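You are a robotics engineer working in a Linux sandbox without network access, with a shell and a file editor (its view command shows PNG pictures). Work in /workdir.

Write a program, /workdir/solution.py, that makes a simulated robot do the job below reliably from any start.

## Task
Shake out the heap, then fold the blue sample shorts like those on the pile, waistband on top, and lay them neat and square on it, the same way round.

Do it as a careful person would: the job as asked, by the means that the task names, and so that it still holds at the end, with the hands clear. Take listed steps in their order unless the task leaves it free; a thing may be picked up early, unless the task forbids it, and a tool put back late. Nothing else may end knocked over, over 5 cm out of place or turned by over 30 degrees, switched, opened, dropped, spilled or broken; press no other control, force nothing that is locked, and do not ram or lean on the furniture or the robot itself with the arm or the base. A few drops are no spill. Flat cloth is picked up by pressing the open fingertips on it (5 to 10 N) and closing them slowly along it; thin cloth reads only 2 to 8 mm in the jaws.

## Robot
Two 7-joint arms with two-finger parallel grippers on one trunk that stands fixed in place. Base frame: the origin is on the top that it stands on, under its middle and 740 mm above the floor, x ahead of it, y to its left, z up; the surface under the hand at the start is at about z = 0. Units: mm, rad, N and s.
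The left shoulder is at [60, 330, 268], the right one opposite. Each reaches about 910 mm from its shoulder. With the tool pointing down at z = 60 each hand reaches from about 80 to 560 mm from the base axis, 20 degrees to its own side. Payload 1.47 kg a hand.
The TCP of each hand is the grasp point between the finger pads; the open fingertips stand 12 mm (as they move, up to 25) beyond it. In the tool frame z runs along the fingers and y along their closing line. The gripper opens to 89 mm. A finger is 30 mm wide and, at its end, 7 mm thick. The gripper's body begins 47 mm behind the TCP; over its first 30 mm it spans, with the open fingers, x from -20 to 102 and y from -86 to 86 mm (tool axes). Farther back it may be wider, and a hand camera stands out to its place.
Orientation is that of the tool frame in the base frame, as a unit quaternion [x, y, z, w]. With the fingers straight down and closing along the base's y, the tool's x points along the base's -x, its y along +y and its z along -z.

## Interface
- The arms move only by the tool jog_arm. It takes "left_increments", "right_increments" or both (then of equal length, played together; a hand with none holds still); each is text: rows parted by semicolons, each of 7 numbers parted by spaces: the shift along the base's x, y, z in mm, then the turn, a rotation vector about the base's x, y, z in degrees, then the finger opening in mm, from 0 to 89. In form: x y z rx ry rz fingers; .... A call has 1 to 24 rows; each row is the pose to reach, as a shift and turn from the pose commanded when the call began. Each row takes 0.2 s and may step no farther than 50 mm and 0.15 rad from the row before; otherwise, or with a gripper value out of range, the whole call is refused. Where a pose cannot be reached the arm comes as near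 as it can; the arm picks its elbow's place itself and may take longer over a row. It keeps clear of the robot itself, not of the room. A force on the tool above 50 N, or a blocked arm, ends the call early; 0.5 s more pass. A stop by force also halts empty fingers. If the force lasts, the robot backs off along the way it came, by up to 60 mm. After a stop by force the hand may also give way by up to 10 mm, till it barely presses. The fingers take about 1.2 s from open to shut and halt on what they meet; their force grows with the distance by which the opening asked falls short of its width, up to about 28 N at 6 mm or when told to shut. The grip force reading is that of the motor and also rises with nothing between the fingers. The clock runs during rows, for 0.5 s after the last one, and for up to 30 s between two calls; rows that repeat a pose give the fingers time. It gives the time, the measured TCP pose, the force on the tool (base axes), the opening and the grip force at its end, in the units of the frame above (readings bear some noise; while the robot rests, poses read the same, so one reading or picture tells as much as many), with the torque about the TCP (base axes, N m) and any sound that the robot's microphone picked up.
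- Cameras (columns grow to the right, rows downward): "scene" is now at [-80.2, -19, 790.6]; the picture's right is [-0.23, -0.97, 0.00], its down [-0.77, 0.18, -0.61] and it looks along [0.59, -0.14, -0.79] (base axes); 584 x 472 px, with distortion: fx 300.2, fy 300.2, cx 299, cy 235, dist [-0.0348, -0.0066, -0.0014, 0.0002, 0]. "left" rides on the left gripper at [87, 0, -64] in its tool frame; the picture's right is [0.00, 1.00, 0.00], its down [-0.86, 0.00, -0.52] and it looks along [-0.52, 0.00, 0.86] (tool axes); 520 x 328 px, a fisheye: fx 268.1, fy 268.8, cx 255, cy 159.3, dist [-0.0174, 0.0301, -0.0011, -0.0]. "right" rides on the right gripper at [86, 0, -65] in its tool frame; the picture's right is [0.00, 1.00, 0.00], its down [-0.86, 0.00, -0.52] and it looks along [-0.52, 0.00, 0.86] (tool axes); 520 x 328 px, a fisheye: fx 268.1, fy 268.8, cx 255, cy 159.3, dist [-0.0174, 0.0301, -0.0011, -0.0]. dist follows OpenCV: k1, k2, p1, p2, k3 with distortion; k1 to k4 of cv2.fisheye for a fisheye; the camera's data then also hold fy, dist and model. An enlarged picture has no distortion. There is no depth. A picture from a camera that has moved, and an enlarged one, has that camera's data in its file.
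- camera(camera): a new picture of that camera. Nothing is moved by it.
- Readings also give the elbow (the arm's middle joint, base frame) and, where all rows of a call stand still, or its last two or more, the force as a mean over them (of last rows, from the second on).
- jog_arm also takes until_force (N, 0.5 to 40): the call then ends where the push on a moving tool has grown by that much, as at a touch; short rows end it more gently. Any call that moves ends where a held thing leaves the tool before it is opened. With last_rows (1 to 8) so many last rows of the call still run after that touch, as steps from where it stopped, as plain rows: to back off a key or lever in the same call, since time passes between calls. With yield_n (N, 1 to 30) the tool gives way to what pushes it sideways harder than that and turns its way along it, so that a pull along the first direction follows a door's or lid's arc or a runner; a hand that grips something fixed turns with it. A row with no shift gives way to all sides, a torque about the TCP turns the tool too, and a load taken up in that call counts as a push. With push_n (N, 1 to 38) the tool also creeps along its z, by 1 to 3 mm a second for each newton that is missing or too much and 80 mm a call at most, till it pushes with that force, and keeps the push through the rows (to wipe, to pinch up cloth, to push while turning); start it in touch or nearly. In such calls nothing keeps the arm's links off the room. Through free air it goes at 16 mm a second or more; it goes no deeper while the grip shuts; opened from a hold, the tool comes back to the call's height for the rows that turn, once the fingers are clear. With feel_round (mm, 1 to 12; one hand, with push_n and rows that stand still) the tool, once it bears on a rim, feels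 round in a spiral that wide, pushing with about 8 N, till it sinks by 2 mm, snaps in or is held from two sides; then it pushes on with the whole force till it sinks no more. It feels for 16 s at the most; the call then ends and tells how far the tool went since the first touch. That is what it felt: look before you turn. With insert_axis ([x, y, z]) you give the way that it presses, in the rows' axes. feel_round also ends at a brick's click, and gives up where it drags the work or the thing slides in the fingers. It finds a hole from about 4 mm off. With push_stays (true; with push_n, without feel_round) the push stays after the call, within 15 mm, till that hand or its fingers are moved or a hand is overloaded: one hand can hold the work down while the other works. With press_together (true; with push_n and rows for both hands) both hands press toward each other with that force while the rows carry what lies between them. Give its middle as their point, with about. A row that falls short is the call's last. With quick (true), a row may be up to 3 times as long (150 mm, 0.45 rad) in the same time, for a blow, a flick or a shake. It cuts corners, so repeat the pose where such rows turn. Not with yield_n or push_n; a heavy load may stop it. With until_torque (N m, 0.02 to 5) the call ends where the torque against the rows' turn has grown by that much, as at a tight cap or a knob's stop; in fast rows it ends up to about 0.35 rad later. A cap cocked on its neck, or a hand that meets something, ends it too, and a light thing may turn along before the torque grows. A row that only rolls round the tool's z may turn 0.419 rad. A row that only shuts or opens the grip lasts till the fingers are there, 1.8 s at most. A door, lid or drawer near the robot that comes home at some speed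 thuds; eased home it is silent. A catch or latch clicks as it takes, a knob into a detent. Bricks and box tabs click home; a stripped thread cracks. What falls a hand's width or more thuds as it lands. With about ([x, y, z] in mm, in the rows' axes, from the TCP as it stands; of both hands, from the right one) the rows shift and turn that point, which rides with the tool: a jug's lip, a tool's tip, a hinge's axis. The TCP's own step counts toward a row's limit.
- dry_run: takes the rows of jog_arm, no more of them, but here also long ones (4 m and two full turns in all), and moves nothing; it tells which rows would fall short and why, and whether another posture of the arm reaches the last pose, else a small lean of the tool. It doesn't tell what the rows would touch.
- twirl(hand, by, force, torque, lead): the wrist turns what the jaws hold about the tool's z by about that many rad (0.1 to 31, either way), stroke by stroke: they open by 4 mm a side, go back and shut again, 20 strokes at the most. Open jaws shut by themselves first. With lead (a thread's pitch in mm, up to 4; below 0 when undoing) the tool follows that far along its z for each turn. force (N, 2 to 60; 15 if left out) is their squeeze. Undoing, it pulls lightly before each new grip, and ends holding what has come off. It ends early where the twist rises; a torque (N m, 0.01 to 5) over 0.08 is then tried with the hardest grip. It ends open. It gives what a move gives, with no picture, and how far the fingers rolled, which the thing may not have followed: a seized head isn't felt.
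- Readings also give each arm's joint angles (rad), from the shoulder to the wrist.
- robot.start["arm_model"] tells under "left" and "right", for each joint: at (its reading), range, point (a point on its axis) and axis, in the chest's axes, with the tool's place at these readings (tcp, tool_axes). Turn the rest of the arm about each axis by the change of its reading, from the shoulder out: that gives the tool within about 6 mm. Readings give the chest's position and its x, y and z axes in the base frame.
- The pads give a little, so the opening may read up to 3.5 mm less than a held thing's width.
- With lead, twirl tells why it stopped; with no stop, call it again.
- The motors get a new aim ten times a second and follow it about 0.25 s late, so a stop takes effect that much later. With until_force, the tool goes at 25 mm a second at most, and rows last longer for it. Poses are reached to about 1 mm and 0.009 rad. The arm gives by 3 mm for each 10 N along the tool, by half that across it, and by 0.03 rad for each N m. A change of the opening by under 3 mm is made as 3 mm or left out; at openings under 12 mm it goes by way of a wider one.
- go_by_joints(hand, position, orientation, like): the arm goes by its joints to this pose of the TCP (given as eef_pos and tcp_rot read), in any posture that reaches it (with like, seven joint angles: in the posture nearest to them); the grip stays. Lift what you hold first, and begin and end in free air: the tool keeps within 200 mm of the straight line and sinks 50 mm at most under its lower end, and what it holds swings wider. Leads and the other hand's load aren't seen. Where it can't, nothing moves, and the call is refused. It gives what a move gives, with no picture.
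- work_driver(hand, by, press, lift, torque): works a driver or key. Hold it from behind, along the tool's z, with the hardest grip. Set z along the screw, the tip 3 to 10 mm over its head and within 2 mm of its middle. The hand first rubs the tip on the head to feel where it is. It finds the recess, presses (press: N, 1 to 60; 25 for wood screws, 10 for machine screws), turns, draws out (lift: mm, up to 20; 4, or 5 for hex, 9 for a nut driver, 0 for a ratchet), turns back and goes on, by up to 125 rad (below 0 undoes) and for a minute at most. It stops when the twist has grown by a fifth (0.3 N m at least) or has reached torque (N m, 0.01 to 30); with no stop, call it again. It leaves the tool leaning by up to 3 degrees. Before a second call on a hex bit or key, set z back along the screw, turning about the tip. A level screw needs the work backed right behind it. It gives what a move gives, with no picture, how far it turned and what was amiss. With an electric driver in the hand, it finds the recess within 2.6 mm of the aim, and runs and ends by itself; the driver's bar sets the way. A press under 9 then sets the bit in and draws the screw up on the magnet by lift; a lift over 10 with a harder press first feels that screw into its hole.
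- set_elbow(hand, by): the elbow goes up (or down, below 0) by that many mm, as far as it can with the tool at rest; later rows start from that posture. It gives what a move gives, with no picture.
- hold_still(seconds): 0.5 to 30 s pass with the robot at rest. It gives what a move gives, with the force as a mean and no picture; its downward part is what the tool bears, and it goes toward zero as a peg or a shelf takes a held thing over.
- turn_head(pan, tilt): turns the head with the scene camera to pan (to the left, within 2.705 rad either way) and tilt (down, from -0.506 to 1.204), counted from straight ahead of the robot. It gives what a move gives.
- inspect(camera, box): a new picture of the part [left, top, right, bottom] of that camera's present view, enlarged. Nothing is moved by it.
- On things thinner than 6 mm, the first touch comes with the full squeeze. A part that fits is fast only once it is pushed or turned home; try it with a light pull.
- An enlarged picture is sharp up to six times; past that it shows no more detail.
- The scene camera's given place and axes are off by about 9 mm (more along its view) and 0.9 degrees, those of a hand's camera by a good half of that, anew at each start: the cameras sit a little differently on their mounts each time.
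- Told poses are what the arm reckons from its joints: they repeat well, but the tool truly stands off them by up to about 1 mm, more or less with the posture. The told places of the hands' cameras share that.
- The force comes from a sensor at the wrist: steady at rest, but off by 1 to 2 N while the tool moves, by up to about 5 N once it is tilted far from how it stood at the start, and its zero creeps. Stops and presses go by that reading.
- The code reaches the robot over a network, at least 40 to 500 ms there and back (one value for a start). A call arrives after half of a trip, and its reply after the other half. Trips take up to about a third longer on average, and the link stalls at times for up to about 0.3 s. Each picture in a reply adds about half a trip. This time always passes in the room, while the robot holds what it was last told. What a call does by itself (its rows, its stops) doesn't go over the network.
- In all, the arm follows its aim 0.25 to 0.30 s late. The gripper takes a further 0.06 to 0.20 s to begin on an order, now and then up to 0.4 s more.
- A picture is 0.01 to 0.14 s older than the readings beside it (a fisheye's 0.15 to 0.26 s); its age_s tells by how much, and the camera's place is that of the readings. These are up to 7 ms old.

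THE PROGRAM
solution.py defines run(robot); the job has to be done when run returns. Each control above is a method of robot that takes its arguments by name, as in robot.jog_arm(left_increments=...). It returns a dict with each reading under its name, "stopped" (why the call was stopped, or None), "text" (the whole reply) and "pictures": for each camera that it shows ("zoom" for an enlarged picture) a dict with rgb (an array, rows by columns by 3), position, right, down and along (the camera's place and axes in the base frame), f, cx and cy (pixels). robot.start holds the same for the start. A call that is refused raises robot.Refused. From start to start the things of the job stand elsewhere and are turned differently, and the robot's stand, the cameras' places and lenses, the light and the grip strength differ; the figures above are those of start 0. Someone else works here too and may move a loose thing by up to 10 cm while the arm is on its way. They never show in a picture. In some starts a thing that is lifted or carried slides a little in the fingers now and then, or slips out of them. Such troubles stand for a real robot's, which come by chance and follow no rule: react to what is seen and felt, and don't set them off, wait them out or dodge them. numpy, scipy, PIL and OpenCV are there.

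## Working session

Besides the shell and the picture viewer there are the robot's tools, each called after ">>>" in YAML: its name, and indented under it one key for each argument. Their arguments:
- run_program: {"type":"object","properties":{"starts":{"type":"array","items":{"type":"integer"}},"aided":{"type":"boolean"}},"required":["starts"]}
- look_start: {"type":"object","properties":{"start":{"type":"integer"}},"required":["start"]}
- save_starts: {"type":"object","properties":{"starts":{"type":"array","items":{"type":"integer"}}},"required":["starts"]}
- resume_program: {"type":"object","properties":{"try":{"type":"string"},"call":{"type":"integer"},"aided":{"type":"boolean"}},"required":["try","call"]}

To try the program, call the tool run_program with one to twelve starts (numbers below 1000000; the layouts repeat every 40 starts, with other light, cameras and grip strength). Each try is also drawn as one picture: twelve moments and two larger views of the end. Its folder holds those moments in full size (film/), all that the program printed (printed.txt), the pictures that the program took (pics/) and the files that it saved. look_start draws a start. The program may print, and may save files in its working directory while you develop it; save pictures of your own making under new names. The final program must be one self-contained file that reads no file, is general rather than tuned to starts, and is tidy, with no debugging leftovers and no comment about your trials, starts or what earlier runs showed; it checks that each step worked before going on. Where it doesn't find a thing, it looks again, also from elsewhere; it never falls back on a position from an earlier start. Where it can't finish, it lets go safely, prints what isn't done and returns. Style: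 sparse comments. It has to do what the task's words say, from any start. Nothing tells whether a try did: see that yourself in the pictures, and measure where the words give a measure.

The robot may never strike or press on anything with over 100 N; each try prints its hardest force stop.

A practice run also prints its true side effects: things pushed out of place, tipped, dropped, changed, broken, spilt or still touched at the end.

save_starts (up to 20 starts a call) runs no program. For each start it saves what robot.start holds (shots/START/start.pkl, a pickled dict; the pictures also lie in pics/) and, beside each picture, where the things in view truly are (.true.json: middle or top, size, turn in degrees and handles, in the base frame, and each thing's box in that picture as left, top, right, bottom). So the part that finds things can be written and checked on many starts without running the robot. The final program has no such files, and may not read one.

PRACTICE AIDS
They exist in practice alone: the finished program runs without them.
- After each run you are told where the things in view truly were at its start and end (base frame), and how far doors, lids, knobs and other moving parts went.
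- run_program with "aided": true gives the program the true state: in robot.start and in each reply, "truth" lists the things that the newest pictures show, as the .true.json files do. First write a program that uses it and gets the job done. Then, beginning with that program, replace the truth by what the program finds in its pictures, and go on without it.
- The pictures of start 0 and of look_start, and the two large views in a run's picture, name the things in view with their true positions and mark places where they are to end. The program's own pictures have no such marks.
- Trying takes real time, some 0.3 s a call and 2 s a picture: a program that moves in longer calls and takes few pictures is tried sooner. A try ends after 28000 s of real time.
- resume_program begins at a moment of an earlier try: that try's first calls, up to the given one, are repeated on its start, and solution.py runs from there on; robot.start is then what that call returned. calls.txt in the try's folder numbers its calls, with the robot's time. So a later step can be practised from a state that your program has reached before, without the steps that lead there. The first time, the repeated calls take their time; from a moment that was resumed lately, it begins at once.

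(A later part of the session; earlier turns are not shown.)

```bash
cd /workdir; cat src/a_geom.py src/b_vision.py
```

```text
"""Shake out the blue shorts, fold them like those on the pile and lay them on it."""
import time
from contextlib import suppress
from itertools import permutations, takewhile

import cv2
import numpy as np
from scipy.ndimage import map_coordinates, maximum_filter1d, minimum_filter1d
from scipy.optimize import least_squares, minimize
from scipy.spatial.transform import Rotation as Rot

HANDS = ('left', 'right')
SIDES = (('left', 1), ('right', -1))
SIDE = dict(SIDES)
OTHER = {'left': 'right', 'right': 'left'}
SHOULDER = {'left': np.array([60., 330., 268.]), 'right': np.array([60., -330., 268.])}
UP = np.array([0., 0., 1.])


class Retry(Exception):
    """A step did not work; the garment has to be taken up again."""


class Missed(Retry):
    """A pinch came up empty; the garment still lies as it did."""


class Stuck(Exception):
    """The job cannot be finished."""


def unit(v):
    v = np.asarray(v, float)
    return v / (np.linalg.norm(v, axis=-1, keepdims=True) + 1e-9)


def at(p, z):
    return np.array([p[0], p[1], z], float)


def gap(p, q):
    return float(np.hypot(p[0] - q[0], p[1] - q[1]))


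def heading(v):
    return float(np.degrees(np.arctan2(v[1], v[0])))


def way(degrees):
    return np.array([np.cos(np.radians(degrees)), np.sin(np.radians(degrees)), 0.])


def wrap(angle, period=360):
    return (angle + period / 2) % period - period / 2


def bearing(hand, p):
    return heading(at(p, 0) - SHOULDER[hand])


class Frame:
    """A level frame on the table."""

    def __init__(self, origin, yaw):
        self.origin, self.yaw = at(origin, 0), float(yaw)
        self.x, self.y = way(yaw), way(yaw + 90)

    def point(self, x, y, z=0.):
        return self.origin + x * self.x + y * self.y + z * UP

    def world(self, xy, z=0.):
        return self.origin + np.asarray(xy, float) @ np.array([self.x, self.y]) + z * UP

    def local(self, p):
        return (np.asarray(p, float)[..., :2] - self.origin[:2]) @ np.array([self.x[:2], self.y[:2]]).T


# ---------------------------------------------------------------- seeing

CELL, FINE = 2.0, 0.8
AXES = ('right', 'down', 'along')
GAZES = ((-0.3, 0.98), (-0.65, 0.95), (0.25, 0.98))
MAP_LOW = np.array([-200., -700.])
MAP_XY = np.stack(np.mgrid[:560, :650], -1) * CELL + MAP_LOW


def project(cam, points):
    d = np.asarray(points, float) - cam['position']
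    x, y, z = (d @ cam[axis] for axis in AXES)
    k = cam.get('dist')
    if cam.get('model') == 'fisheye':
        r = np.hypot(x, y) + 1e-9
        t = np.arctan2(r, z)
        bent = t * np.polyval([*k[3::-1], 1], t * t) / r
        a, b, seen = x * bent, y * bent, t < 1.3
    else:
        a, b = x / np.maximum(z, 1), y / np.maximum(z, 1)
        r2 = a * a + b * b
        seen = (z > 1) & (r2 < 3)
        if k is not None:
            g = 1 + r2 * (k[0] + r2 * (k[1] + r2 * k[4]))
            a, b = (a * g + 2 * k[2] * a * b + k[3] * (r2 + 2 * a * a),
                    b * g + 2 * k[3] * a * b + k[2] * (r2 + 2 * b * b))
    uv = np.stack([cam['f'] * a + cam['cx'], cam.get('fy', cam['f']) * b + cam['cy']], -1)
    return np.where(seen[..., None], uv, -1e4)


def sample(cam, image, points, outside=0.):
    """The image's values at a 2-d array of points in space."""
    uv = project(cam, points).astype(np.float32)
    return cv2.remap(image.astype(np.float32), uv[..., 0], uv[..., 1], cv2.INTER_LINEAR,
                     borderValue=(outside,) * 4)


def from_above(cam, mask, z):
    return sample(cam, mask, np.dstack([MAP_XY, np.full(MAP_XY.shape[:2], z)])) > 0.5


def remounted(cam, fix):
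    """The camera turned by fix[:3] (rad) and shifted by fix[3:]."""
    turn = Rot.from_rotvec(fix[:3])
    axes = {axis: turn.apply(np.array(cam[axis], float)) for axis in AXES}
    return {**cam, **axes, 'position': cam['position'] + fix[3:]}


def chroma(cam):
    rgb = cv2.GaussianBlur(cam['rgb'].astype(np.float32), (0, 0), 1.0) + 3
    return np.log(rgb[..., [0, 2]] / rgb[..., [1]])


def table_colour(cam):
    near = np.stack(np.mgrid[-50:400:5, -250:200:5, 0:1], -1)[:, :, 0]
    values = sample(cam, chroma(cam), near, np.nan).reshape(-1, 2)
    values = values[np.isfinite(values).all(1) & (values.sum(1) < -0.08) & (values[:, 0] < 0.03)]
    return np.median(values, 0)


def colours(cam, tint):
    """Masks of blue cloth, bare table and red cloth, told by their hue relative to the table's."""
    red, blue = np.moveaxis(chroma(cam) - tint, -1, 0)
    cool = red < 0.06
    return cool & (blue > 0.115), cool & (blue <= 0.115), (red > 0.45) & (blue > -0.27)


def disc(radius):
    n = 2 * int(round(radius / CELL)) + 1
    return cv2.getStructuringElement(cv2.MORPH_ELLIPSE, (n, n))


def largest(mask):
    mask = cv2.morphologyEx(mask.astype(np.uint8), cv2.MORPH_OPEN, disc(2))
    mask = cv2.morphologyEx(mask, cv2.MORPH_CLOSE, disc(4))
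    count, labels, stats, _ = cv2.connectedComponentsWithStats(mask)
    return labels == 1 + np.argmax(stats[1:, 4]) if count > 1 else mask > 0


def outline(mask):
    """The outer contour, anticlockwise from above, in the base frame."""
    contours, _ = cv2.findContours(mask.astype(np.uint8), cv2.RETR_EXTERNAL, cv2.CHAIN_APPROX_NONE)
    return max(contours, key=cv2.contourArea)[:, 0, ::-1] * CELL + MAP_LOW


def polygon_mask(corners):
    image = np.zeros(MAP_XY.shape[:2], np.uint8)
    cv2.fillPoly(image, [np.round((corners[:, :2] - MAP_LOW) / CELL * 8)[:, ::-1].astype(np.int32)], 1, shift=3)
    return image > 0


def depth_map(mask):
    """Distance to the mask's edge in mm, positive inside."""
    inside, outside = (cv2.distanceTransform(m.astype(np.uint8), cv2.DIST_L2, 5) for m in (mask, ~mask))
    return (inside - outside - np.where(mask, 0.5, -0.5)) * CELL


def lookup(image, points, cell=CELL):
    ij = (np.asarray(points)[..., :2] - MAP_LOW) / cell
    return map_coordinates(image, ij.reshape(-1, 2).T, float, order=1, mode='nearest').reshape(ij.shape[:-1])


def lowest_sight(cam, tint, top):
    """The lowest end of what hangs from top, seen by a hand's camera from the side and put in the plane y = top's.

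    In the shade its hue fades, but it is much darker than the room behind it."""
    drop, x = np.mgrid[-130:110:1., -200:201:1.]
    plane = np.dstack([top[0] + x, top[1] + 0 * x, cam['position'][2] - drop])
    grey = cv2.GaussianBlur(np.log(cam['rgb'].sum(-1, dtype=np.float32) + 10), (0, 0), 1)
    behind = cv2.morphologyEx(grey, cv2.MORPH_CLOSE, np.ones((121, 121)))
    shaded = (grey < behind - 0.65) & (chroma(cam)[..., 0] - tint[0] < 0.4)
    blue, dark = (sample(cam, mask, plane) > 0.5 for mask in (colours(cam, tint)[0], shaded))
    mask = cv2.morphologyEx((blue | dark & (drop < 35)).astype(np.uint8), cv2.MORPH_OPEN, disc(5))
    count, labels = cv2.connectedComponents(mask)
    votes = np.bincount(labels[blue & (np.abs(x) < 110) & (drop < -40)], minlength=count)
    votes[0] = 0
    if votes.max() < 100:
        return None
    cloth = (votes > 0.2 * votes.max())[labels]
    bottom = drop[cloth].max()
    ends = cv2.connectedComponents((cloth & (drop > bottom - 9)).astype(np.uint8))[1]
    return at(plane[ends == ends[cloth & (drop == bottom)][0]].mean(0), cam['position'][2] - bottom)


def meeting_point(rays):
    """The point nearest to lines given as (point, direction)."""
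    across = [np.eye(3) - np.outer(direction, direction) for _, direction in rays]
    return np.linalg.solve(sum(across), sum(a @ point for a, (point, _) in zip(across, rays)))


def finger_offset(cam, position, rotation, width):
    """How far, in pixels, the dark fingertips lie from where the camera's data put them."""
    def fingers(back, grow):
        image = np.zeros(cam['rgb'].shape[:2], np.uint8)
        for side in (-1, 1):
            box = [(x, side * y, z) for x in (-15 - grow, 15 + grow) for z in (back, 12 + grow)
                   for y in (width / 2 - grow, width / 2 + 7 + grow)]
            uv = project(cam, position + rotation.apply(box))
            cv2.fillConvexPoly(image, cv2.convexHull((uv * 16).astype(np.int32)), 1, shift=4)
        return image > 0

    inside = fingers(-8, 0)
    around = fingers(0, 4) & ~fingers(-30, 0)
    if not inside.any() or not around.any():
        return None
    kernel = (around / around.sum() - inside / inside.sum()).astype(np.float32)
    rows, cols = np.nonzero(kernel)
    top, left = rows.min(), cols.min()
    grey = cv2.GaussianBlur(cam['rgb'].max(-1).astype(np.float32), (0, 0), 1)
    light = np.clip(grey / np.percentile(grey, 2), 1.5, 3)
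    score = cv2.matchTemplate(light, kernel[top:rows.max() + 1, left:cols.max() + 1], cv2.TM_CCORR)
    row, col = np.unravel_index(np.argmax(score), score.shape)
    return np.array([col - left, row - top], float) if score[row, col] > 0.6 else None


def mount_error(sightings):
    """The turn and shift of the head camera that best explain where known points were seen."""
    def misfit(fix):
        errors = [(project(remounted(cam, fix), p) - uv) * np.linalg.norm(p - cam['position']) / cam['f']
                  for cam, p, uv in sightings]
        return np.concatenate([*errors, fix[:3] / 0.016, fix[3:] / 9])

    fix = np.zeros(6)
    for loss in ('soft_l1', 'cauchy'):
        fix = least_squares(misfit, fix, loss=loss, f_scale=2, x_scale=[0.01] * 3 + [10] * 3).x
    return fix


class Table(Frame):
    """Origin at the far right corner, x along the far edge, y toward the wall behind."""

    def __init__(self, top):
        edge = outline(top)

        def fit(yaw):
            xy = Frame((0, 0), yaw).local(edge)
            low = np.percentile(xy, 3, axis=0)
            return (np.abs(xy - low) < 3).sum(), yaw, low

        _, yaw, low = max(map(fit, np.arange(60, 165, 0.5)), key=lambda found: found[0])
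        super().__init__(Frame((0, 0), yaw).world(low), yaw)
        self.wall = self.local(edge)[:, 1].max()


# Outline of folded shorts seen from above: x toward the side seams, y toward the waistband.
FOLDED = np.array([(-124, -109), (97, -109), (113, -82), (124, 46), (108, 48), (108, 57), (41, 59),
                   (28, 81), (28, 113), (-127, 113)], float)

# Outlines of the shorts halved and open: x from the waistband down the legs, y from the centre seam.
HALF = np.array([(0, 0), (0, 150), (222, 219), (375, 255), (400, 55), (240, 0)], float)
WHOLE = np.vstack([HALF[1:], HALF[-2:0:-1] * [1, -1]])
OPEN_AREA = 147000.


def along_polygon(corners, step=6):
    ends = np.roll(corners, -1, 0)
    return np.concatenate([np.linspace(a, b, max(1, int(gap(a, b) / step)), endpoint=False)
                           for a, b in zip(corners, ends)])


def fit_outline(mask, corners, frames, hidden=None):
    """The frame, near the best of those given, in which the mask matches the polygon, and the misfit in mm."""
    depth = np.minimum(np.abs(depth_map(mask)), 25)
    if hidden is not None:
        depth[depth_map(hidden) > -8] = 6
    edge = along_polygon(corners)

    def misfit(pose):
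        return float(lookup(depth, Frame(pose[:2], pose[2]).world(edge)).mean())

    pose = min((np.array([*f.origin[:2], f.yaw]) for f in frames), key=misfit)
    best = minimize(misfit, pose, method='Nelder-Mead',
                    options={'initial_simplex': np.vstack([pose, pose + np.diag([8, 8, 4])])})
    return Frame(best.x[:2], best.x[2]), best.fun


def frames_over(mask, corners, yaws):
    """Frames that put the polygon's middle on that of the mask."""
    middle, own = MAP_XY[mask].mean(0), MAP_XY[polygon_mask(corners)].mean(0)
    return [Frame(middle - Frame((0, 0), yaw).world(own)[:2], yaw) for yaw in yaws]


class Stitches:
    """The cloth's surface at FINE mm a pixel, for finding the thin dark lines of its seams."""

    def __init__(self, tiles, surface, mask):
        low, high = np.argwhere(mask).min(0), np.argwhere(mask).max(0) + 1

        def refined(image):
            part = image[low[0]:high[0], low[1]:high[1]].astype(np.float32)
            return cv2.resize(part, None, fx=CELL / FINE, fy=CELL / FINE)

        points, self.inside = refined(surface), refined(depth_map(mask) > 3)
        self.corner = MAP_LOW + low * CELL - (CELL - FINE) / 2
        self.grey, best = np.zeros((2, *self.inside.shape), np.float32)
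        for cam in tiles:
            grey = np.log(cam['rgb'].sum(-1, dtype=np.float32) + 10)
            value = sample(cam, grey - cv2.GaussianBlur(grey, (0, 0), 12), points)
            uv = project(cam, points)
            border = np.minimum(uv, grey.shape[::-1] - uv).min(-1)
            self.grey, best = np.where(border > best, value, self.grey), np.maximum(border, best)

    def lines(self, frame, low, size):
        """Over a rectangle of the frame: how dark the lines along its y are, and how steep the shading across them."""
        offset = (frame.point(*low)[:2] - self.corner) / FINE
        warp = np.column_stack([frame.y[:2], frame.x[:2], offset])[::-1]
        grey, inside = (cv2.warpAffine(image, warp, (int(size[1] / FINE), int(size[0] / FINE)),
                                       flags=cv2.INTER_LINEAR | cv2.WARP_INVERSE_MAP)
                        for image in (self.grey, self.inside))
        grey = cv2.GaussianBlur(grey, (0, 0), sigmaX=6 / FINE, sigmaY=1)
        before, after = np.roll(grey, 3, 0), np.roll(grey, -3, 0)
        return np.clip(np.minimum(before, after) - grey, 0, 0.05) * inside, np.abs(after - before)

    def waistband(self):
        """Points of the waistband's edge, told by a single seam beside a double one, and their outward ways."""
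        size = np.hypot(*self.grey.shape) * FINE
        middle = self.corner + np.array(self.grey.shape) * FINE / 2
        points, outward = [], []
        for yaw in range(0, 180, 10):
            frame = Frame(middle, yaw)
            dip, slope = (image[:, ::5] for image in self.lines(frame, (-size / 2,) * 2, (size,) * 2))
            wide = maximum_filter1d(dip, 3, axis=0)
            for scale in np.outer((1, -1), (0.72, 0.86, 1, 1.15)).ravel():
                second, between, single, behind = (round(mm * scale / FINE) for mm in (6, 13.5, 21, -11))
                seams = np.minimum.reduce([dip / 1.5, np.roll(wide, second, 0), 1.3 * np.roll(wide, single, 0)])
                clutter = (0.15 * np.maximum(np.roll(slope, between, 0), np.roll(slope, behind, 0))
                           + 0.5 * np.roll(wide, between, 0))
                found = np.argwhere(seams - clutter > 0.008) * [FINE, 5 * FINE] - size / 2
                points.append(frame.world(found - [34 * scale, 0])[:, :2])
                outward.append(np.tile(-np.sign(scale) * frame.x[:2], (len(found), 1)))
        return np.vstack(points), np.vstack(outward)

    def centre_seam(self, frame):
        """The frame shifted along its y and turned so that its x runs on the centre seam, or None."""
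        best = (0.012, None)
        for turn in range(-16, 17, 2):
            across = Frame(frame.origin, frame.yaw + turn + 90)
            dip = self.lines(across, (-50, -145), (100, 100))[0]
            dip = np.median([part.mean(1) for part in np.array_split(dip, 4, axis=1)], 0)
            if dip.max() > best[0]:
                best = dip.max(), Frame(across.point(np.argmax(dip) * FINE - 50, 0), frame.yaw + turn)
        log('seam', round(best[0], 4), best[1] and frame.local(best[1].origin))  # DEV
        return best[1]


class Shape:
    """The blue cloth on a surface, which is given as the point in space for each map cell."""

    def __init__(self, mask, surface, tiles):
        self.mask, self.cells, self.edge = mask, MAP_XY[mask], outline(mask)
        self.share = len(self.cells) * CELL ** 2 / OPEN_AREA
        round_ = disc(36).astype(np.float32)
        kernels = (round_, *(round_ * (np.indices(round_.shape) - len(round_) // 2)))
        fill, *pull = (lookup(cv2.filter2D(mask.astype(np.float32), -1, (k / round_.sum()).astype(np.float32)),
                              self.edge) for k in kernels)
        self.fill, self.inward = fill, unit(np.column_stack(pull))
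        self.corners = np.nonzero((fill == minimum_filter1d(fill, 31, mode='wrap')) & (fill < 0.43))[0]
        self.stitches = Stitches(tiles, surface, mask)
        self.waist, outward = self.stitches.waistband()
        near = [np.linalg.norm(self.edge[:, None] - self.waist - gape * outward, axis=-1) < 17 for gape in (0, 16)]
        self.band = ((near[0] | near[1]) & (self.inward @ outward.T < -0.3)).sum(1) >= 7
        self.surface, self.tiles = surface, tiles  # DEV

    def corner(self, near, reach=45):
        """The sharpest place on the outline within reach of a point."""
        distance = np.linalg.norm(self.edge - near[:2], axis=1)
        if distance.min() > reach:
            raise Retry('a corner is not where it should be')
        return self.edge[np.argmin(self.fill + distance / 1000 + (distance > reach))]

    def crossing(self, frame, y):
        """The least x at which the cloth lies on a line of the frame."""
        xs = np.arange(-60., 100.)
        return xs[np.argmax(lookup(self.mask, frame.world(np.column_stack([xs, np.full(len(xs), y)]))) > 0.5)]

    def waistband(self, expected):
        """The two corners, anticlockwise, between which the outline is the waistband, or None.

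        Less evidence will do on that part of the outline where it is expected."""
        count, best = len(self.edge), (0, None)
        for ends in map(list, permutations(self.corners, 2)):
            stretch = (ends[0] + np.arange((ends[1] - ends[0]) % count)) % count
            length, banded, dull = gap(*self.edge[ends]), self.band[stretch].mean(), self.fill[ends]
            bulge = Frame(self.edge[ends[0]], heading(np.diff(self.edge[ends], axis=0)[0])).local(self.edge[stretch])[:, 1]
            likely = expected[ends].all() and banded > 0.12 and np.ptp(bulge) < 75
            sure = banded > 0.6 and dull.max() < 0.385 and np.ptp(bulge) < 45
            if 215 < length < 330 and len(stretch) * CELL < 1.25 * length and (likely or sure):
                score = len(stretch) * banded + 200 * (0.86 - dull.sum()) - 0.4 * max(0, length - 295)
                best = max(best, (score, ends), key=lambda found: found[0])
        return best[1] and self.edge[best[1]]

    def inner_hems(self, frame, joint=None):
        """The inner hem corners of the left and the right leg; twice the same point if the legs meet at the joint."""
        x, y = frame.local(self.edge).T
        notch = np.nonzero((x > 170) & (np.abs(y) < 60))[0]
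        if not len(notch):
            raise Retry('the legs do not lie flat')
        crotch = notch[np.argmin(x[notch])]
        walks = ((crotch + side * np.arange(100)) % len(x) for side in (1, -1))
        hems = np.array([walk[np.argmax(x[walk] - side * y[walk])] for walk, side in zip(walks, (1, -1))])
        if self.fill[crotch] > 0.57 and x[hems].min() - x[crotch] > 30:
            return self.edge[hems]
        if joint is None:
            raise Retry('one leg lies over the other')
        hem = notch[np.argmin(np.abs(y[notch] - frame.local(joint)[1]))]
        return self.edge[[hem, hem]]


class Eye:
    """The head camera, corrected by where it sees the robot's own fingers."""

    def __init__(self, robot):
        self.robot, self.fix, self.sightings, self.told = robot, np.zeros(6), [], None
        self.turn(*GAZES[0])
        self.tint = table_colour(self.told)

    def turn(self, pan, tilt):
        self.robot.turn_head(pan=pan, tilt=tilt)
        before, self.told = self.told, self.robot.camera(camera='scene')['pictures']['scene']
        if before:
            old, new = (np.array([cam[axis] for axis in AXES]) for cam in (before, self.told))
            self.fix = (self.fix.reshape(2, 3) @ old.T @ new).ravel()

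    def whole(self):
        return remounted(self.robot.camera(camera='scene')['pictures']['scene'], self.fix)

    def close_up(self, points, margin=0):
        uv = project(remounted(self.told, self.fix), points)
        size = np.array(self.told['rgb'].shape[1::-1]) - 1
        low = np.clip(uv.min(0) - margin, 0, size - 40)
        high = np.clip(uv.max(0) + margin, low + 40, size)
        reply = self.robot.inspect(camera='scene', box=[int(v) for v in (*low, *high)])
        log_truth(reply)  # DEV
        return remounted(reply['pictures']['zoom'], self.fix)

    def tiles(self, points, zoom=4.5):
        """Close-ups that between them show the points."""
        cam = remounted(self.told, self.fix)
        uv = project(cam, points)
        low, size = uv.min(0), np.ptp(uv, axis=0) + 1
        counts = np.ceil(size * zoom / cam['rgb'].shape[1::-1])
        tile = ((uv - low) / size * counts).astype(int)
        return [self.close_up(points[(tile == t).all(1)], 5) for t in np.unique(tile, axis=0)]

    def shape(self, surface, allowed, thickness=0):
        """The blue cloth within the allowed part of the map, or None."""
        cam = self.close_up(surface[::10, ::10][allowed[::10, ::10]])
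        blue = colours(cam, self.tint)[0]
        for lift in {-thickness / 2, thickness / 2}:
            allowed = allowed & (sample(cam, blue, surface + lift * UP) > 0.5)
        mask = largest(allowed)
        if mask.sum() * CELL ** 2 < 0.06 * OPEN_AREA:
            return None
        Shape.cam = cam  # DEV
        return Shape(mask, surface, self.tiles(surface[mask][::20]))

    def sight_fingers(self, position, rotation, width):
        across, down = self.told['right'], self.told['down']
        cam = self.close_up([position - 110 * across - 90 * down, position + 110 * across + 90 * down])
        offset = finger_offset(cam, position, rotation, width)
        if offset is not None:
            tips = position + rotation.apply([0, 0, 6])
            self.sightings.append((cam, tips, project(cam, tips) + offset))

    def calibrate(self):
        self.fix = mount_error(self.sightings)
        self.hand_tints = {hand: table_colour(self.from_hand(hand)) for hand in HANDS}

    def from_hand(self, hand):
        reply = self.robot.camera(camera=hand)
        log_truth(reply)  # DEV
        return reply['pictures'][hand]

    def sight_tip(self, hand, top):
        """The place of a hand's camera, and the middle of the swing of the hanging tip that it sees, or None."""
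        sights = []
        for _ in range(4):
            cam = self.from_hand(hand)
            sights.append(lowest_sight(cam, self.hand_tints[hand], top))
            _VIEWS.append((cam, _TRUTH[0], sights[-1]))  # DEV
            if sights[-1] is None:
                return cam['position'], None
            if abs(sights[0][2] - cam['position'][2]) > 22:
                break
            time.sleep(0.08)
        return cam['position'], (np.min(sights, 0) + np.max(sights, 0) + np.mean(sights, 0)) / 3
```

```bash
cd /workdir; cat src/c_motion.py src/d_room.py
```

```text
# ---------------------------------------------------------------- moving

UPPER_ARM, FOREARM, TOOL, WRIST_OFFSET = 297.7, 351.2, 247., 76.
WRIST_RANGE = (215., 615.)
WALL_CLEARANCE = 142.
EXTRA_LEANS = np.arange(-60, 61, 1.5)
PARKED = {'left': np.array([450., 420., 380.]), 'right': np.array([640., -440., 380.])}
OPEN = 89
PRESS = 8.5
MAX_TWIST = 160
# Balls (x, y, z in the tool frame, radius) that fill the gripper, its camera and the wrist.
HAND_BALLS = np.array([(0, 45, -70, 34), (0, -45, -70, 34), (85, 0, -80, 30), (75, 0, -125, 40), (0, 0, -150, 50),
                       (0, 0, -235, 50)], float)


def tool_rotation(face, lean):
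    """Fingers down with the hand camera toward face, then tipped by the level vector lean (degrees)."""
    upright = Rot.from_matrix(np.column_stack([way(face), way(face - 90), -UP]))
    return Rot.from_rotvec(np.cross(lean, UP), degrees=True) * upright


def easy_face(hand, p, ridge):
    """Of the two faces that pinch up a ridge with this heading, the one that twists the wrist less."""
    return bearing(hand, p) + wrap(ridge - bearing(hand, p), 180)


def line_faces(holds):
    """Faces for the first of these two-handed holds, along the hands' line, that suit all of them."""
    lines = np.array([heading(hold['left'] - hold['right']) for hold in holds])

    def twist(hand, flip):
        angles = np.unwrap(lines + flip - [bearing(hand, hold[hand]) for hold in holds], period=360)
        return np.abs(angles - angles[0] + wrap(angles[0])).max()

    flips = [(0, 0), (180, 180), (0, 180)] + [(180, 0)] * (gap(*holds[0].values()) > 260)
    best = min(flips, key=lambda pair: max(map(twist, HANDS, pair)))
    log('twists', [round(twist(h, f)) for h, f in zip(HANDS, best)])  # DEV
    return {hand: lines[0] + flip for hand, flip in zip(HANDS, best)}


def level(x, span, z):
    return {hand: (x, side * span / 2, z) for hand, side in SIDES}


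def lean_apart(points, extra=0):
    """For two hands close together: the leans that keep their wrists apart."""
    line = at(points['right'] - points['left'], 0)
    return {hand: side * unit(line) * (extra + max(0, 250 - np.linalg.norm(line)) / 6) for hand, side in SIDES}


def from_side(hand, p, opening=OPEN):
    """The waypoint for a hand that reaches in from its own side, with its camera underneath."""
    return p, 90 * SIDE[hand], 70 * way(-90 * SIDE[hand]), opening


def arm_shape(hand, p, leans):
    """The wrist as seen from the shoulder and the place of the raised elbow, for each lean."""
    tilt = np.radians(np.linalg.norm(leans, axis=-1, keepdims=True))
    pointing = np.sin(tilt) * unit(leans) - np.cos(tilt) * UP
    flange = p - TOOL * pointing - SHOULDER[hand]
    wrist = flange - WRIST_OFFSET * unit(np.cross(pointing, np.cross(UP, flange)))
    length = np.linalg.norm(wrist, axis=-1, keepdims=True)
    bend = np.clip((UPPER_ARM ** 2 + length ** 2 - FOREARM ** 2) / (2 * UPPER_ARM * length), -1, 1)
    rise = np.arcsin(wrist[..., 2:] / length) + np.arccos(bend)
    elbow = np.cos(rise) * unit(wrist * [1, 1, 0]) + np.sin(rise) * UP
    return wrist, SHOULDER[hand] + UPPER_ARM * elbow


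def arms_apart(poses):
    """The free distance between the two arms at {hand: (position, face, lean)}."""
    balls = []
    for hand, (p, face, lean) in poses.items():
        wrist, elbow = arm_shape(hand, p, lean)
        balls.append(np.vstack([p + tool_rotation(face, lean).apply(HAND_BALLS[:, :3]),
                                np.linspace(SHOULDER[hand] + wrist, elbow, 5)]))
    radii = np.append(HAND_BALLS[:, 3], [50] * 5)
    return (np.linalg.norm(balls[0][:, None] - balls[1], axis=-1) - radii[:, None] - radii).min()


class Arms:
    """Both hands, moved through waypoints (position, face, lean, opening); None keeps a value."""

    def __init__(self, robot):
        self.robot, self.last, self.table = robot, robot.start, None
        self.opening = {hand: OPEN for hand in HANDS}

    def position(self, hand):
        return np.array(self.last[hand + '_eef_pos'], float)

    def rotation(self, hand):
        return Rot.from_quat(self.last[hand + '_tcp_rot'])

    def force(self, hand):
        return np.array(self.last[hand + '_contact_force'], float)

    def width(self, hand):
        return self.last[hand + '_width']

    def stance(self, hand):
        x, _, z = self.rotation(hand).as_matrix().T
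        lean = unit(at(z, 0)) * np.degrees(np.arccos(np.clip(-z[2], -1, 1)))
        return heading(Rot.from_rotvec(np.cross(UP, lean), degrees=True).apply(x)), lean

    def leans(self, hand, p, lean=0., along=None):
        """Leans round the wished one, and by how many mm each overstretches the arm or nears the wall."""
        p = np.asarray(p, float)[..., None, :]
        out = unit((p - SHOULDER[hand]) * [1, 1, 0])
        leans = lean + EXTRA_LEANS[:, None] * (out if along is None else way(along))
        wrist, elbow = arm_shape(hand, p, leans)
        length = np.linalg.norm(wrist, axis=-1)
        excess = (np.abs(length - np.clip(length, *WRIST_RANGE)) + np.maximum(0, 130 - (wrist * out).sum(-1))
                  + np.maximum(0, WALL_CLEARANCE - self.clearance(elbow)) / 2)
        most = np.maximum(55 + np.maximum(0, p[..., 2] - 600) / 8, np.linalg.norm(lean))
        return leans, excess + np.maximum(0, np.linalg.norm(leans, axis=-1) - most) * 10

    def clearance(self, elbow):
        return self.table.wall - self.table.local(elbow)[..., 1] if self.table else np.inf

    def fit_lean(self, hand, p, lean=0., along=None):
        leans, excess = self.leans(hand, p, lean, along)
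        return leans[np.argmin(excess + 0.2 * np.abs(EXTRA_LEANS))]

    def strain(self, hand, p, lean=0.):
        """The lean in degrees that places need, with a surcharge next to the robot's own parts."""
        parts = ((SHOULDER[hand], 190 - p[..., 2] / 15), (SHOULDER[OTHER[hand]], 280), (np.zeros(3), 190))
        near = sum(np.maximum(0, room - np.linalg.norm((p - part)[..., :2], axis=-1)) for part, room in parts)
        near += np.maximum(0, 160 - p[..., 0])
        return near + np.min(6 * self.leans(hand, p, lean)[1] + np.abs(EXTRA_LEANS), axis=-1)

    def jog(self, paths, **options):
        """Plays rows (position, rotation, opening); False if the arms did not get through them."""
        for first in range(0, len(next(iter(paths.values()))), 24):
            rows = {}
            for hand, path in paths.items():
                origin, back = self.position(hand), self.rotation(hand).inv()
                part = path[first:first + 24]
                rows[hand + '_increments'] = ';'.join(
                    ' '.join(f'{v:.2f}' for v in (*(p - origin), *(q * back).as_rotvec(degrees=True), w))
                    for p, q, w in part)
                self.opening[hand] = part[-1][2]
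            self.last = self.robot.jog_arm(**rows, **options)
            log_jog(self, {h: path[first:first + 24][-1] for h, path in paths.items()})  # DEV
            if self.last['stopped'] or 'out of reach' in self.last['text']:
                return False
        return True

    def move(self, routes, step=45, hold=0, **options):
        """Moves the hands together through their waypoints, by step mm a row; False if the way is not free."""
        quick = step > 48
        poses = {h: (self.position(h), *self.stance(h)) for h in HANDS}
        nearest = min(0, arms_apart(poses) - 5)
        now = {h: (self.position(h), *self.stance(h), self.opening[h]) for h in routes}
        paths = {h: [(now[h][0], self.rotation(h), now[h][3])] for h in routes}
        least = {h: min(WALL_CLEARANCE - 24, self.clearance(arm_shape(h, now[h][0], now[h][2])[1]) - 5) for h in routes}
        for leg in zip(*routes.values()):
            goal = {}
            for h, waypoint in zip(routes, leg):
                p, face, lean, w = (old if new is None else new for old, new in zip(now[h], waypoint))
                out = bearing(h, now[h][0])
                now[h] = (now[h][0], out + wrap(now[h][1] - out), *now[h][2:])
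                out += wrap(bearing(h, p) - out)
                goal[h] = (np.array(p, float), out + wrap(face - out), self.fit_lean(h, p, lean), w)
            count = 1 + int(max(max(np.linalg.norm(goal[h][0] - now[h][0]) / step, abs(goal[h][1] - now[h][1]) / 44)
                                for h in routes) - 0.01)
            for t in np.arange(1, count + 1) / count:
                steps = {}
                for h in routes:
                    p, face, lean = (a + (b - a) * t for a, b in zip(now[h][:3], goal[h][:3]))
                    lean = self.fit_lean(h, p, lean)
                    if self.clearance(arm_shape(h, p, lean)[1]) < least[h]:
                        log('BLOCKED wall', h, p)  # DEV
                        return False
                    poses[h] = p, face, lean
                    turned = tool_rotation(face, lean)
                    steps[h] = p - paths[h][-1][0], (turned * paths[h][-1][1].inv()).as_rotvec()
                if arms_apart(poses) < nearest:
                    log('BLOCKED arms', round(arms_apart(poses)), poses)  # DEV
                    return False
                parts = 1 + int(max(np.linalg.norm(turn) for _, turn in steps.values()) / (0.4 if quick else 0.135))
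                for h, (shift, turn) in steps.items():
                    p, q, _ = paths[h][-1]
                    paths[h] += [(p + shift * u, Rot.from_rotvec(turn * u) * q, goal[h][3])
                                 for u in np.arange(1, parts + 1) / parts]
            now = goal
        if quick:
            options['quick'] = True
        return self.jog({h: path[1:] + path[-1:] * hold for h, path in paths.items()}, **options)

    def unwind(self, hand, p):
        """Goes by the joints to an upright pose with the elbow on top and the wrist mid-range."""
        out = bearing(hand, p)
        swing = np.radians(out) * (1 if hand == 'right' else -1)
        self.last = self.robot.go_by_joints(
            hand=hand, position=[float(v) for v in p], like=[swing, 0, 0, 1.7, 0, 1.2, 0],
            orientation=[float(v) for v in tool_rotation(out, np.zeros(3)).as_quat()])

    def park(self, hands=HANDS):
        def go(movers):
            return self.move({h: [(at(self.position(h), max(190, self.position(h)[2])), None, None, None),
                                  (PARKED[h], bearing(h, PARKED[h]), 0, OPEN)] for h in movers}, step=120, hold=1)

        if not go(hands):
            for hand in hands * 2:
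                go([hand])
        for hand in hands:
            if abs(self.last[hand + '_joint angles'][2]) > 0.7 and self.position(hand)[2] > 150:
                self.unwind(hand, PARKED[hand])

    def span(self):
        return gap(self.position('left'), self.position('right'))

    def across(self, place, stations, leans=None, step=45, hold=0):
        """Carries with both hands through stations {hand: (x, y, z)}, the grips turning with their line."""
        def polar(left, right, near):
            return np.array([*(left + right) / 2, gap(left, right), near + wrap(heading(left - right) - near),
                             left[2] - right[2]])

        first = last = polar(*map(self.position, HANDS), 0)
        routes = {hand: [] for hand in HANDS}
        for station, lean in zip(stations, leans or [0] * len(stations)):
            goal = polar(*(place.point(*station[hand]) for hand in HANDS), last[4])
            parts = 1 + int(max(abs(goal[4] - last[4]) / 25, np.linalg.norm((goal - last)[:3]) / (3 * step)))
            for *middle, span, line, rise in np.linspace(last, goal, parts + 1)[1:]:
                points = {hand: middle + side * (span * way(line) + rise * UP) / 2 for hand, side in SIDES}
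                faces = {}
                for hand, p in points.items():
                    before, after = bearing(hand, self.position(hand)), bearing(hand, p)
                    twist = wrap(self.stance(hand)[0] - before) + line - first[4] - wrap(after - before)
                    faces[hand] = after + np.clip(twist, -MAX_TWIST, MAX_TWIST)
                for hand, pose in self.side_by_side(points, faces, lean).items():
                    routes[hand].append((*pose, 0))
            last = goal
        self.carry(routes, step=step, hold=hold)

    def side_by_side(self, points, faces, lean):
        """Poses for both hands, leaning apart as far as they have to."""
        for extra in range(0, 33, 4):
            poses = {h: (p, faces[h], self.fit_lean(h, p, lean + lean_apart(points, extra)[h])) for h, p in points.items()}
            if arms_apart(poses) > 14:
                break
        return poses

    def come_down(self, spots):
        """Brings each hand's fingertips just over its spot (position, face, opening)."""
        routes, apart = {}, lean_apart({hand: spots.get(hand, [self.position(hand)])[0] for hand in HANDS})
        for hand, (p, face, opening) in spots.items():
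            lean = self.fit_lean(hand, p + 30 * UP, (len(spots) - 1) * (apart[hand] @ way(face)) * way(face), face)
            routes[hand] = [(p + z * UP, face, lean, opening) for z in (150, 70, 30 if opening else 38)]
        if not (self.move({hand: route[:2] for hand, route in routes.items()}, step=100, hold=1)
                and self.move({hand: route[2:] for hand, route in routes.items()}, step=20)):
            raise Missed('a hand did not get to the cloth')

    def pinch(self, spots):
        """Presses the open fingertips on the cloth and closes them slowly along it."""
        self.come_down(spots)
        widest = max(self.opening[hand] for hand in spots)
        widths = [widest] * 3 + list(np.arange(widest, 15, -7)) + [0] * 2
        if not self.grip({hand: np.minimum(widths, self.opening[hand]) for hand in spots}, push_n=PRESS):
            raise Missed('a pinch came up empty')

    def fingers(self, openings, **options):
        """Works the fingers through {hand: openings}, the hands staying where they are."""
        self.jog({h: [(self.position(h), self.rotation(h), w) for w in widths] for h, widths in openings.items()}, **options)

    def grip(self, openings, **options):
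        """Shuts the fingers, a second time where bunched cloth has left them slack; True if all of them hold."""
        self.fingers(openings, **options)
        slack = [hand for hand in openings if self.holds(hand) and self.last[hand + '_grip_force'] < 15]
        if slack:
            self.fingers({hand: [self.width(hand) + 3.2, 0, 0] for hand in slack}, **options)
        return all(map(self.holds, openings))

    def slide(self, hand, p, face, shift):
        """Presses the shut fingers on the cloth and draws it over the table."""
        self.come_down({hand: (p, face, 0)})
        steps = [0] * 4 + list(np.linspace(0, 1, 2 + int(np.linalg.norm(shift) / 12))) + [1]
        self.jog({hand: [(self.position(hand) + t * shift, self.rotation(hand), 0) for t in steps]}, push_n=5)
        self.park([hand])

    def holds(self, hand):
        return self.opening[hand] == 0 and self.width(hand) > 1

    def check_hold(self):
        if not all(map(self.holds, self.shut())):
            raise Retry('the cloth slipped out of the fingers')

    def carry(self, routes, **options):
        done = self.move(routes, **options)
        self.check_hold()
        if not done and 'until_force' not in options:
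            raise Retry('the hands did not get where they should')

    def shut(self):
        return [hand for hand in HANDS if self.opening[hand] == 0]

    def lift(self, z, step=45):
        self.carry({hand: [(at(self.position(hand), z), None, None, 0)] for hand in self.shut()}, step=step)

    def middle(self):
        """The frame under the two hands, with its y toward the left one."""
        left, right = map(self.position, HANDS)
        return Frame((left + right) / 2, heading(left - right) - 90)

    def shake(self, sway=45, ease=0):
        """Shakes up and down and to and fro; the hands pump toward each other and end closer by ease."""
        place = self.middle()
        swings = [(-sway, 0.6, -80), (sway, 0.15, 0)] * 2 + [(0, 0.6, -80), (0, 0.5, 0)]
        self.move({h: [(self.position(h) + place.point(x, -SIDE[h] * y * ease, z) - place.origin, None, None, 0)
                       for x, y, z in swings] for h in self.shut()}, step=145, hold=2)
        self.check_hold()

    def widen(self, extra, **options):
        shift = extra / 2 * self.middle().y
        self.carry({h: [(self.position(h) + side * shift, None, None, 0)] for h, side in SIDES}, step=10, **options)

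    def stretch(self, span):
        """Draws the hands apart to the span, or till the cloth is taut."""
        if span > self.span() + 10:
            self.widen(span - self.span(), until_force=5)
            if self.last['stopped']:
                self.widen(-7)

    def let_go(self, hands):
        self.fingers({hand: [50] for hand in hands})
        self.park(hands)

    def cast(self, place, station):
        """Lets go while passing through a station, so that the cloth falls on toward the robot."""
        ways = {h: np.linspace(self.position(h), place.point(*np.subtract(station[h], (45, 0, 24))), 6)[1:] for h in HANDS}
        self.jog({h: [(p, self.rotation(h), w) for p, w in zip(ways[h], (0, 0, 50, 50, 50))] for h in HANDS})
        self.park()


# ---------------------------------------------------------------- choosing places

PILE_TOP = 38.
LOW = 33            # height of the hands when they put cloth down
BOARD = np.array([(-140, -130), (140, -130), (140, 130), (-140, 130)], float)


def crowding(left, right):
    """A cost for how near the two forearms come, seen from above, with the hands at these places."""
    back, higher = np.array([0, 70, 140, 210, 300, 390]), np.array([0, 0, 0, 0, 30, 30])
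    arms = [p[..., None, :] + back[:, None] * unit(SHOULDER[hand][:2] - p)[..., None, :]
            for hand, p in zip(HANDS, (left, right))]
    distance = np.linalg.norm(arms[0][..., None, :] - arms[1][..., None, :, :], axis=-1)
    least = (distance + higher + higher[:, None]).min((-1, -2))
    return np.maximum(0, 175 - least) ** 2 / 30 + np.maximum(0, 130 - least) ** 2


def crowding_parked(hand, points):
    places = {hand: points, OTHER[hand]: PARKED[OTHER[hand]][:2]}
    return crowding(places['left'], places['right'])


def scatter(corners):
    """Points spread evenly over a polygon."""
    return MAP_XY[::18, ::18][polygon_mask(corners)[::18, ::18]]


class Room:
    """Where on the table there is space, and how hard each hand has to lean to get there."""
    STEP = 40

    def __init__(self, arms, bare, pile):
        self.arms, self.efforts = arms, {}
        xy = arms.table.local(MAP_XY)
        top = (xy > 0).all(-1) & (xy[..., 1] < arms.table.wall)
        self.top = depth_map(top)
        self.view = (self.top > -40) & (MAP_XY[..., 0] > 30) & (np.abs(MAP_XY[..., 1] + 60) < 500)
        self.bare = depth_map(top & self.view & bare & ~polygon_mask(pile.world(BOARD)))
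        self.pile = depth_map(polygon_mask(pile.world(FOLDED)))
        self.even = np.maximum(self.bare, self.pile - 10)
        self.ground = PILE_TOP * np.clip(1 + self.pile / 45, 0, 1)

    def effort(self, hand, z, points):
        z = 50 * round(z / 50)
        if (hand, z) not in self.efforts:
            stride = int(self.STEP / CELL)
            grid = MAP_XY[::stride, ::stride]
            self.efforts[hand, z] = self.arms.strain(hand, np.dstack([grid, np.full(grid.shape[:2], z)]))
        return lookup(self.efforts[hand, z], points, self.STEP)

    def on_ground(self, xy, z=0.):
        return at(xy, lookup(self.ground, at(xy, 0)) + z)

    def raised(self, place, station):
        """The station, higher by the pile's height where a hand is near the pile."""
        return {hand: (x, y, z + PILE_TOP * np.clip(lookup(self.pile, place.point(x, y)) / 30 + 3.3, 0, 1))
                for hand, (x, y, z) in station.items()}

    def off_edges(self, spots, ways):
        """The spots, moved along their ways to where the ground is even, and how far they moved."""
        shift = 12 * np.argmin([self.edge_cost(spots + 12 * k * ways, 30) + 8 * k for k in range(5)], 0)
        return spots + shift[:, None] * ways, shift

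    def edge_cost(self, points, margin):
        return np.maximum(0, margin - lookup(self.even, points)) ** 2 / 15 + 15 * (lookup(self.pile, points) > 0)

    def pinch_cost(self, hand, points, margin=30):
        return self.edge_cost(points, margin) + self.effort(hand, 0, points) ** 2 / 15

    def lone_cost(self, hand, points):
        return self.pinch_cost(hand, points) + crowding_parked(hand, points)

    def pair_cost(self, left, right, margin=30):
        return self.pinch_cost('left', left, margin) + self.pinch_cost('right', right, margin) + crowding(left, right)

    def cost(self, origins, yaw, cloth=(), pairs=(), grips=(), holds=(), under=(), bare=(), beyond=()):
        def spots(xy):
            return origins + Frame((0, 0), yaw).world(xy[:2])[:2]

        total = np.zeros(origins.shape[:-1])
        if len(cloth):
            points = np.array([spots(xy) for xy in cloth])
            overhang = np.clip(0.5 - lookup(self.top, points) / 50, 0, 1).mean(0)
            total += (60 * overhang) ** 2 + (400 * np.maximum(0, overhang - 0.08)) ** 2
            total += 160 * (lookup(self.bare, points) < 0).mean(0)
        for xy in under:
            total += np.maximum(0, 180 - lookup(self.top, spots(xy))) / 3 + 10 * (lookup(self.bare, spots(xy)) < 100)
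        for xy in bare:
            total += np.clip(25 - lookup(self.bare, spots(xy)), 0, 70) ** 2 / 30
        for xy in beyond:
            total += np.maximum(0, lookup(self.top, spots(xy))) ** 2 / 10
        for pair in pairs:
            a, b = map(spots, pair)
            wish = np.minimum(self.pair_cost(a, b, 55), self.pair_cost(b, a, 55))
            total += np.minimum(wish, 12 * np.sqrt(wish))
        if len(grips):
            total += self.pair_cost(*map(spots, grips), 45)
        for station in holds:
            if len(station) == 2:
                total += crowding(*(spots(station[hand]) for hand in HANDS))
            for hand, (*xy, z) in station.items():
                effort = self.effort(hand, z, spots(xy))
                if len(station) == 1:
                    total += crowding_parked(hand, spots(xy))
                if z <= LOW:
                    total += np.maximum(0, 20 - lookup(self.top, spots(xy))) ** 2 / 5
                total += effort ** 2 / 100 + np.maximum(0, effort - 40) ** 2 / 3
        return total

    def arrange(self, options, near=None):
        """Picks among (tag, yaw, surcharge, needs) the cheapest, and its frame.

        needs lists, in that frame: points of lying cloth; points to be pinched next, by either hand (pairs) or by
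        left and right (grips); stations {hand: (x, y, z)} on the way (holds); and points that should be well
        inside the table (under), on its bare top (bare) or off it (beyond)."""
        origins = np.stack(np.mgrid[130:800:15, -500:150:15], -1).astype(float)
        best = (np.inf,)
        for tag, yaw, surcharge, needs in options:
            total = self.cost(origins, yaw, **needs) + surcharge
            if near:
                total += np.linalg.norm(origins - near, axis=-1) / 20
            if total.min() < best[0]:
                best = total.min(), tag, Frame(origins.reshape(-1, 2)[np.argmin(total)], yaw)
        log('arrange', round(best[0]), str(best[1])[:3], best[2].origin, best[2].yaw)  # DEV
        return best[1:]
```

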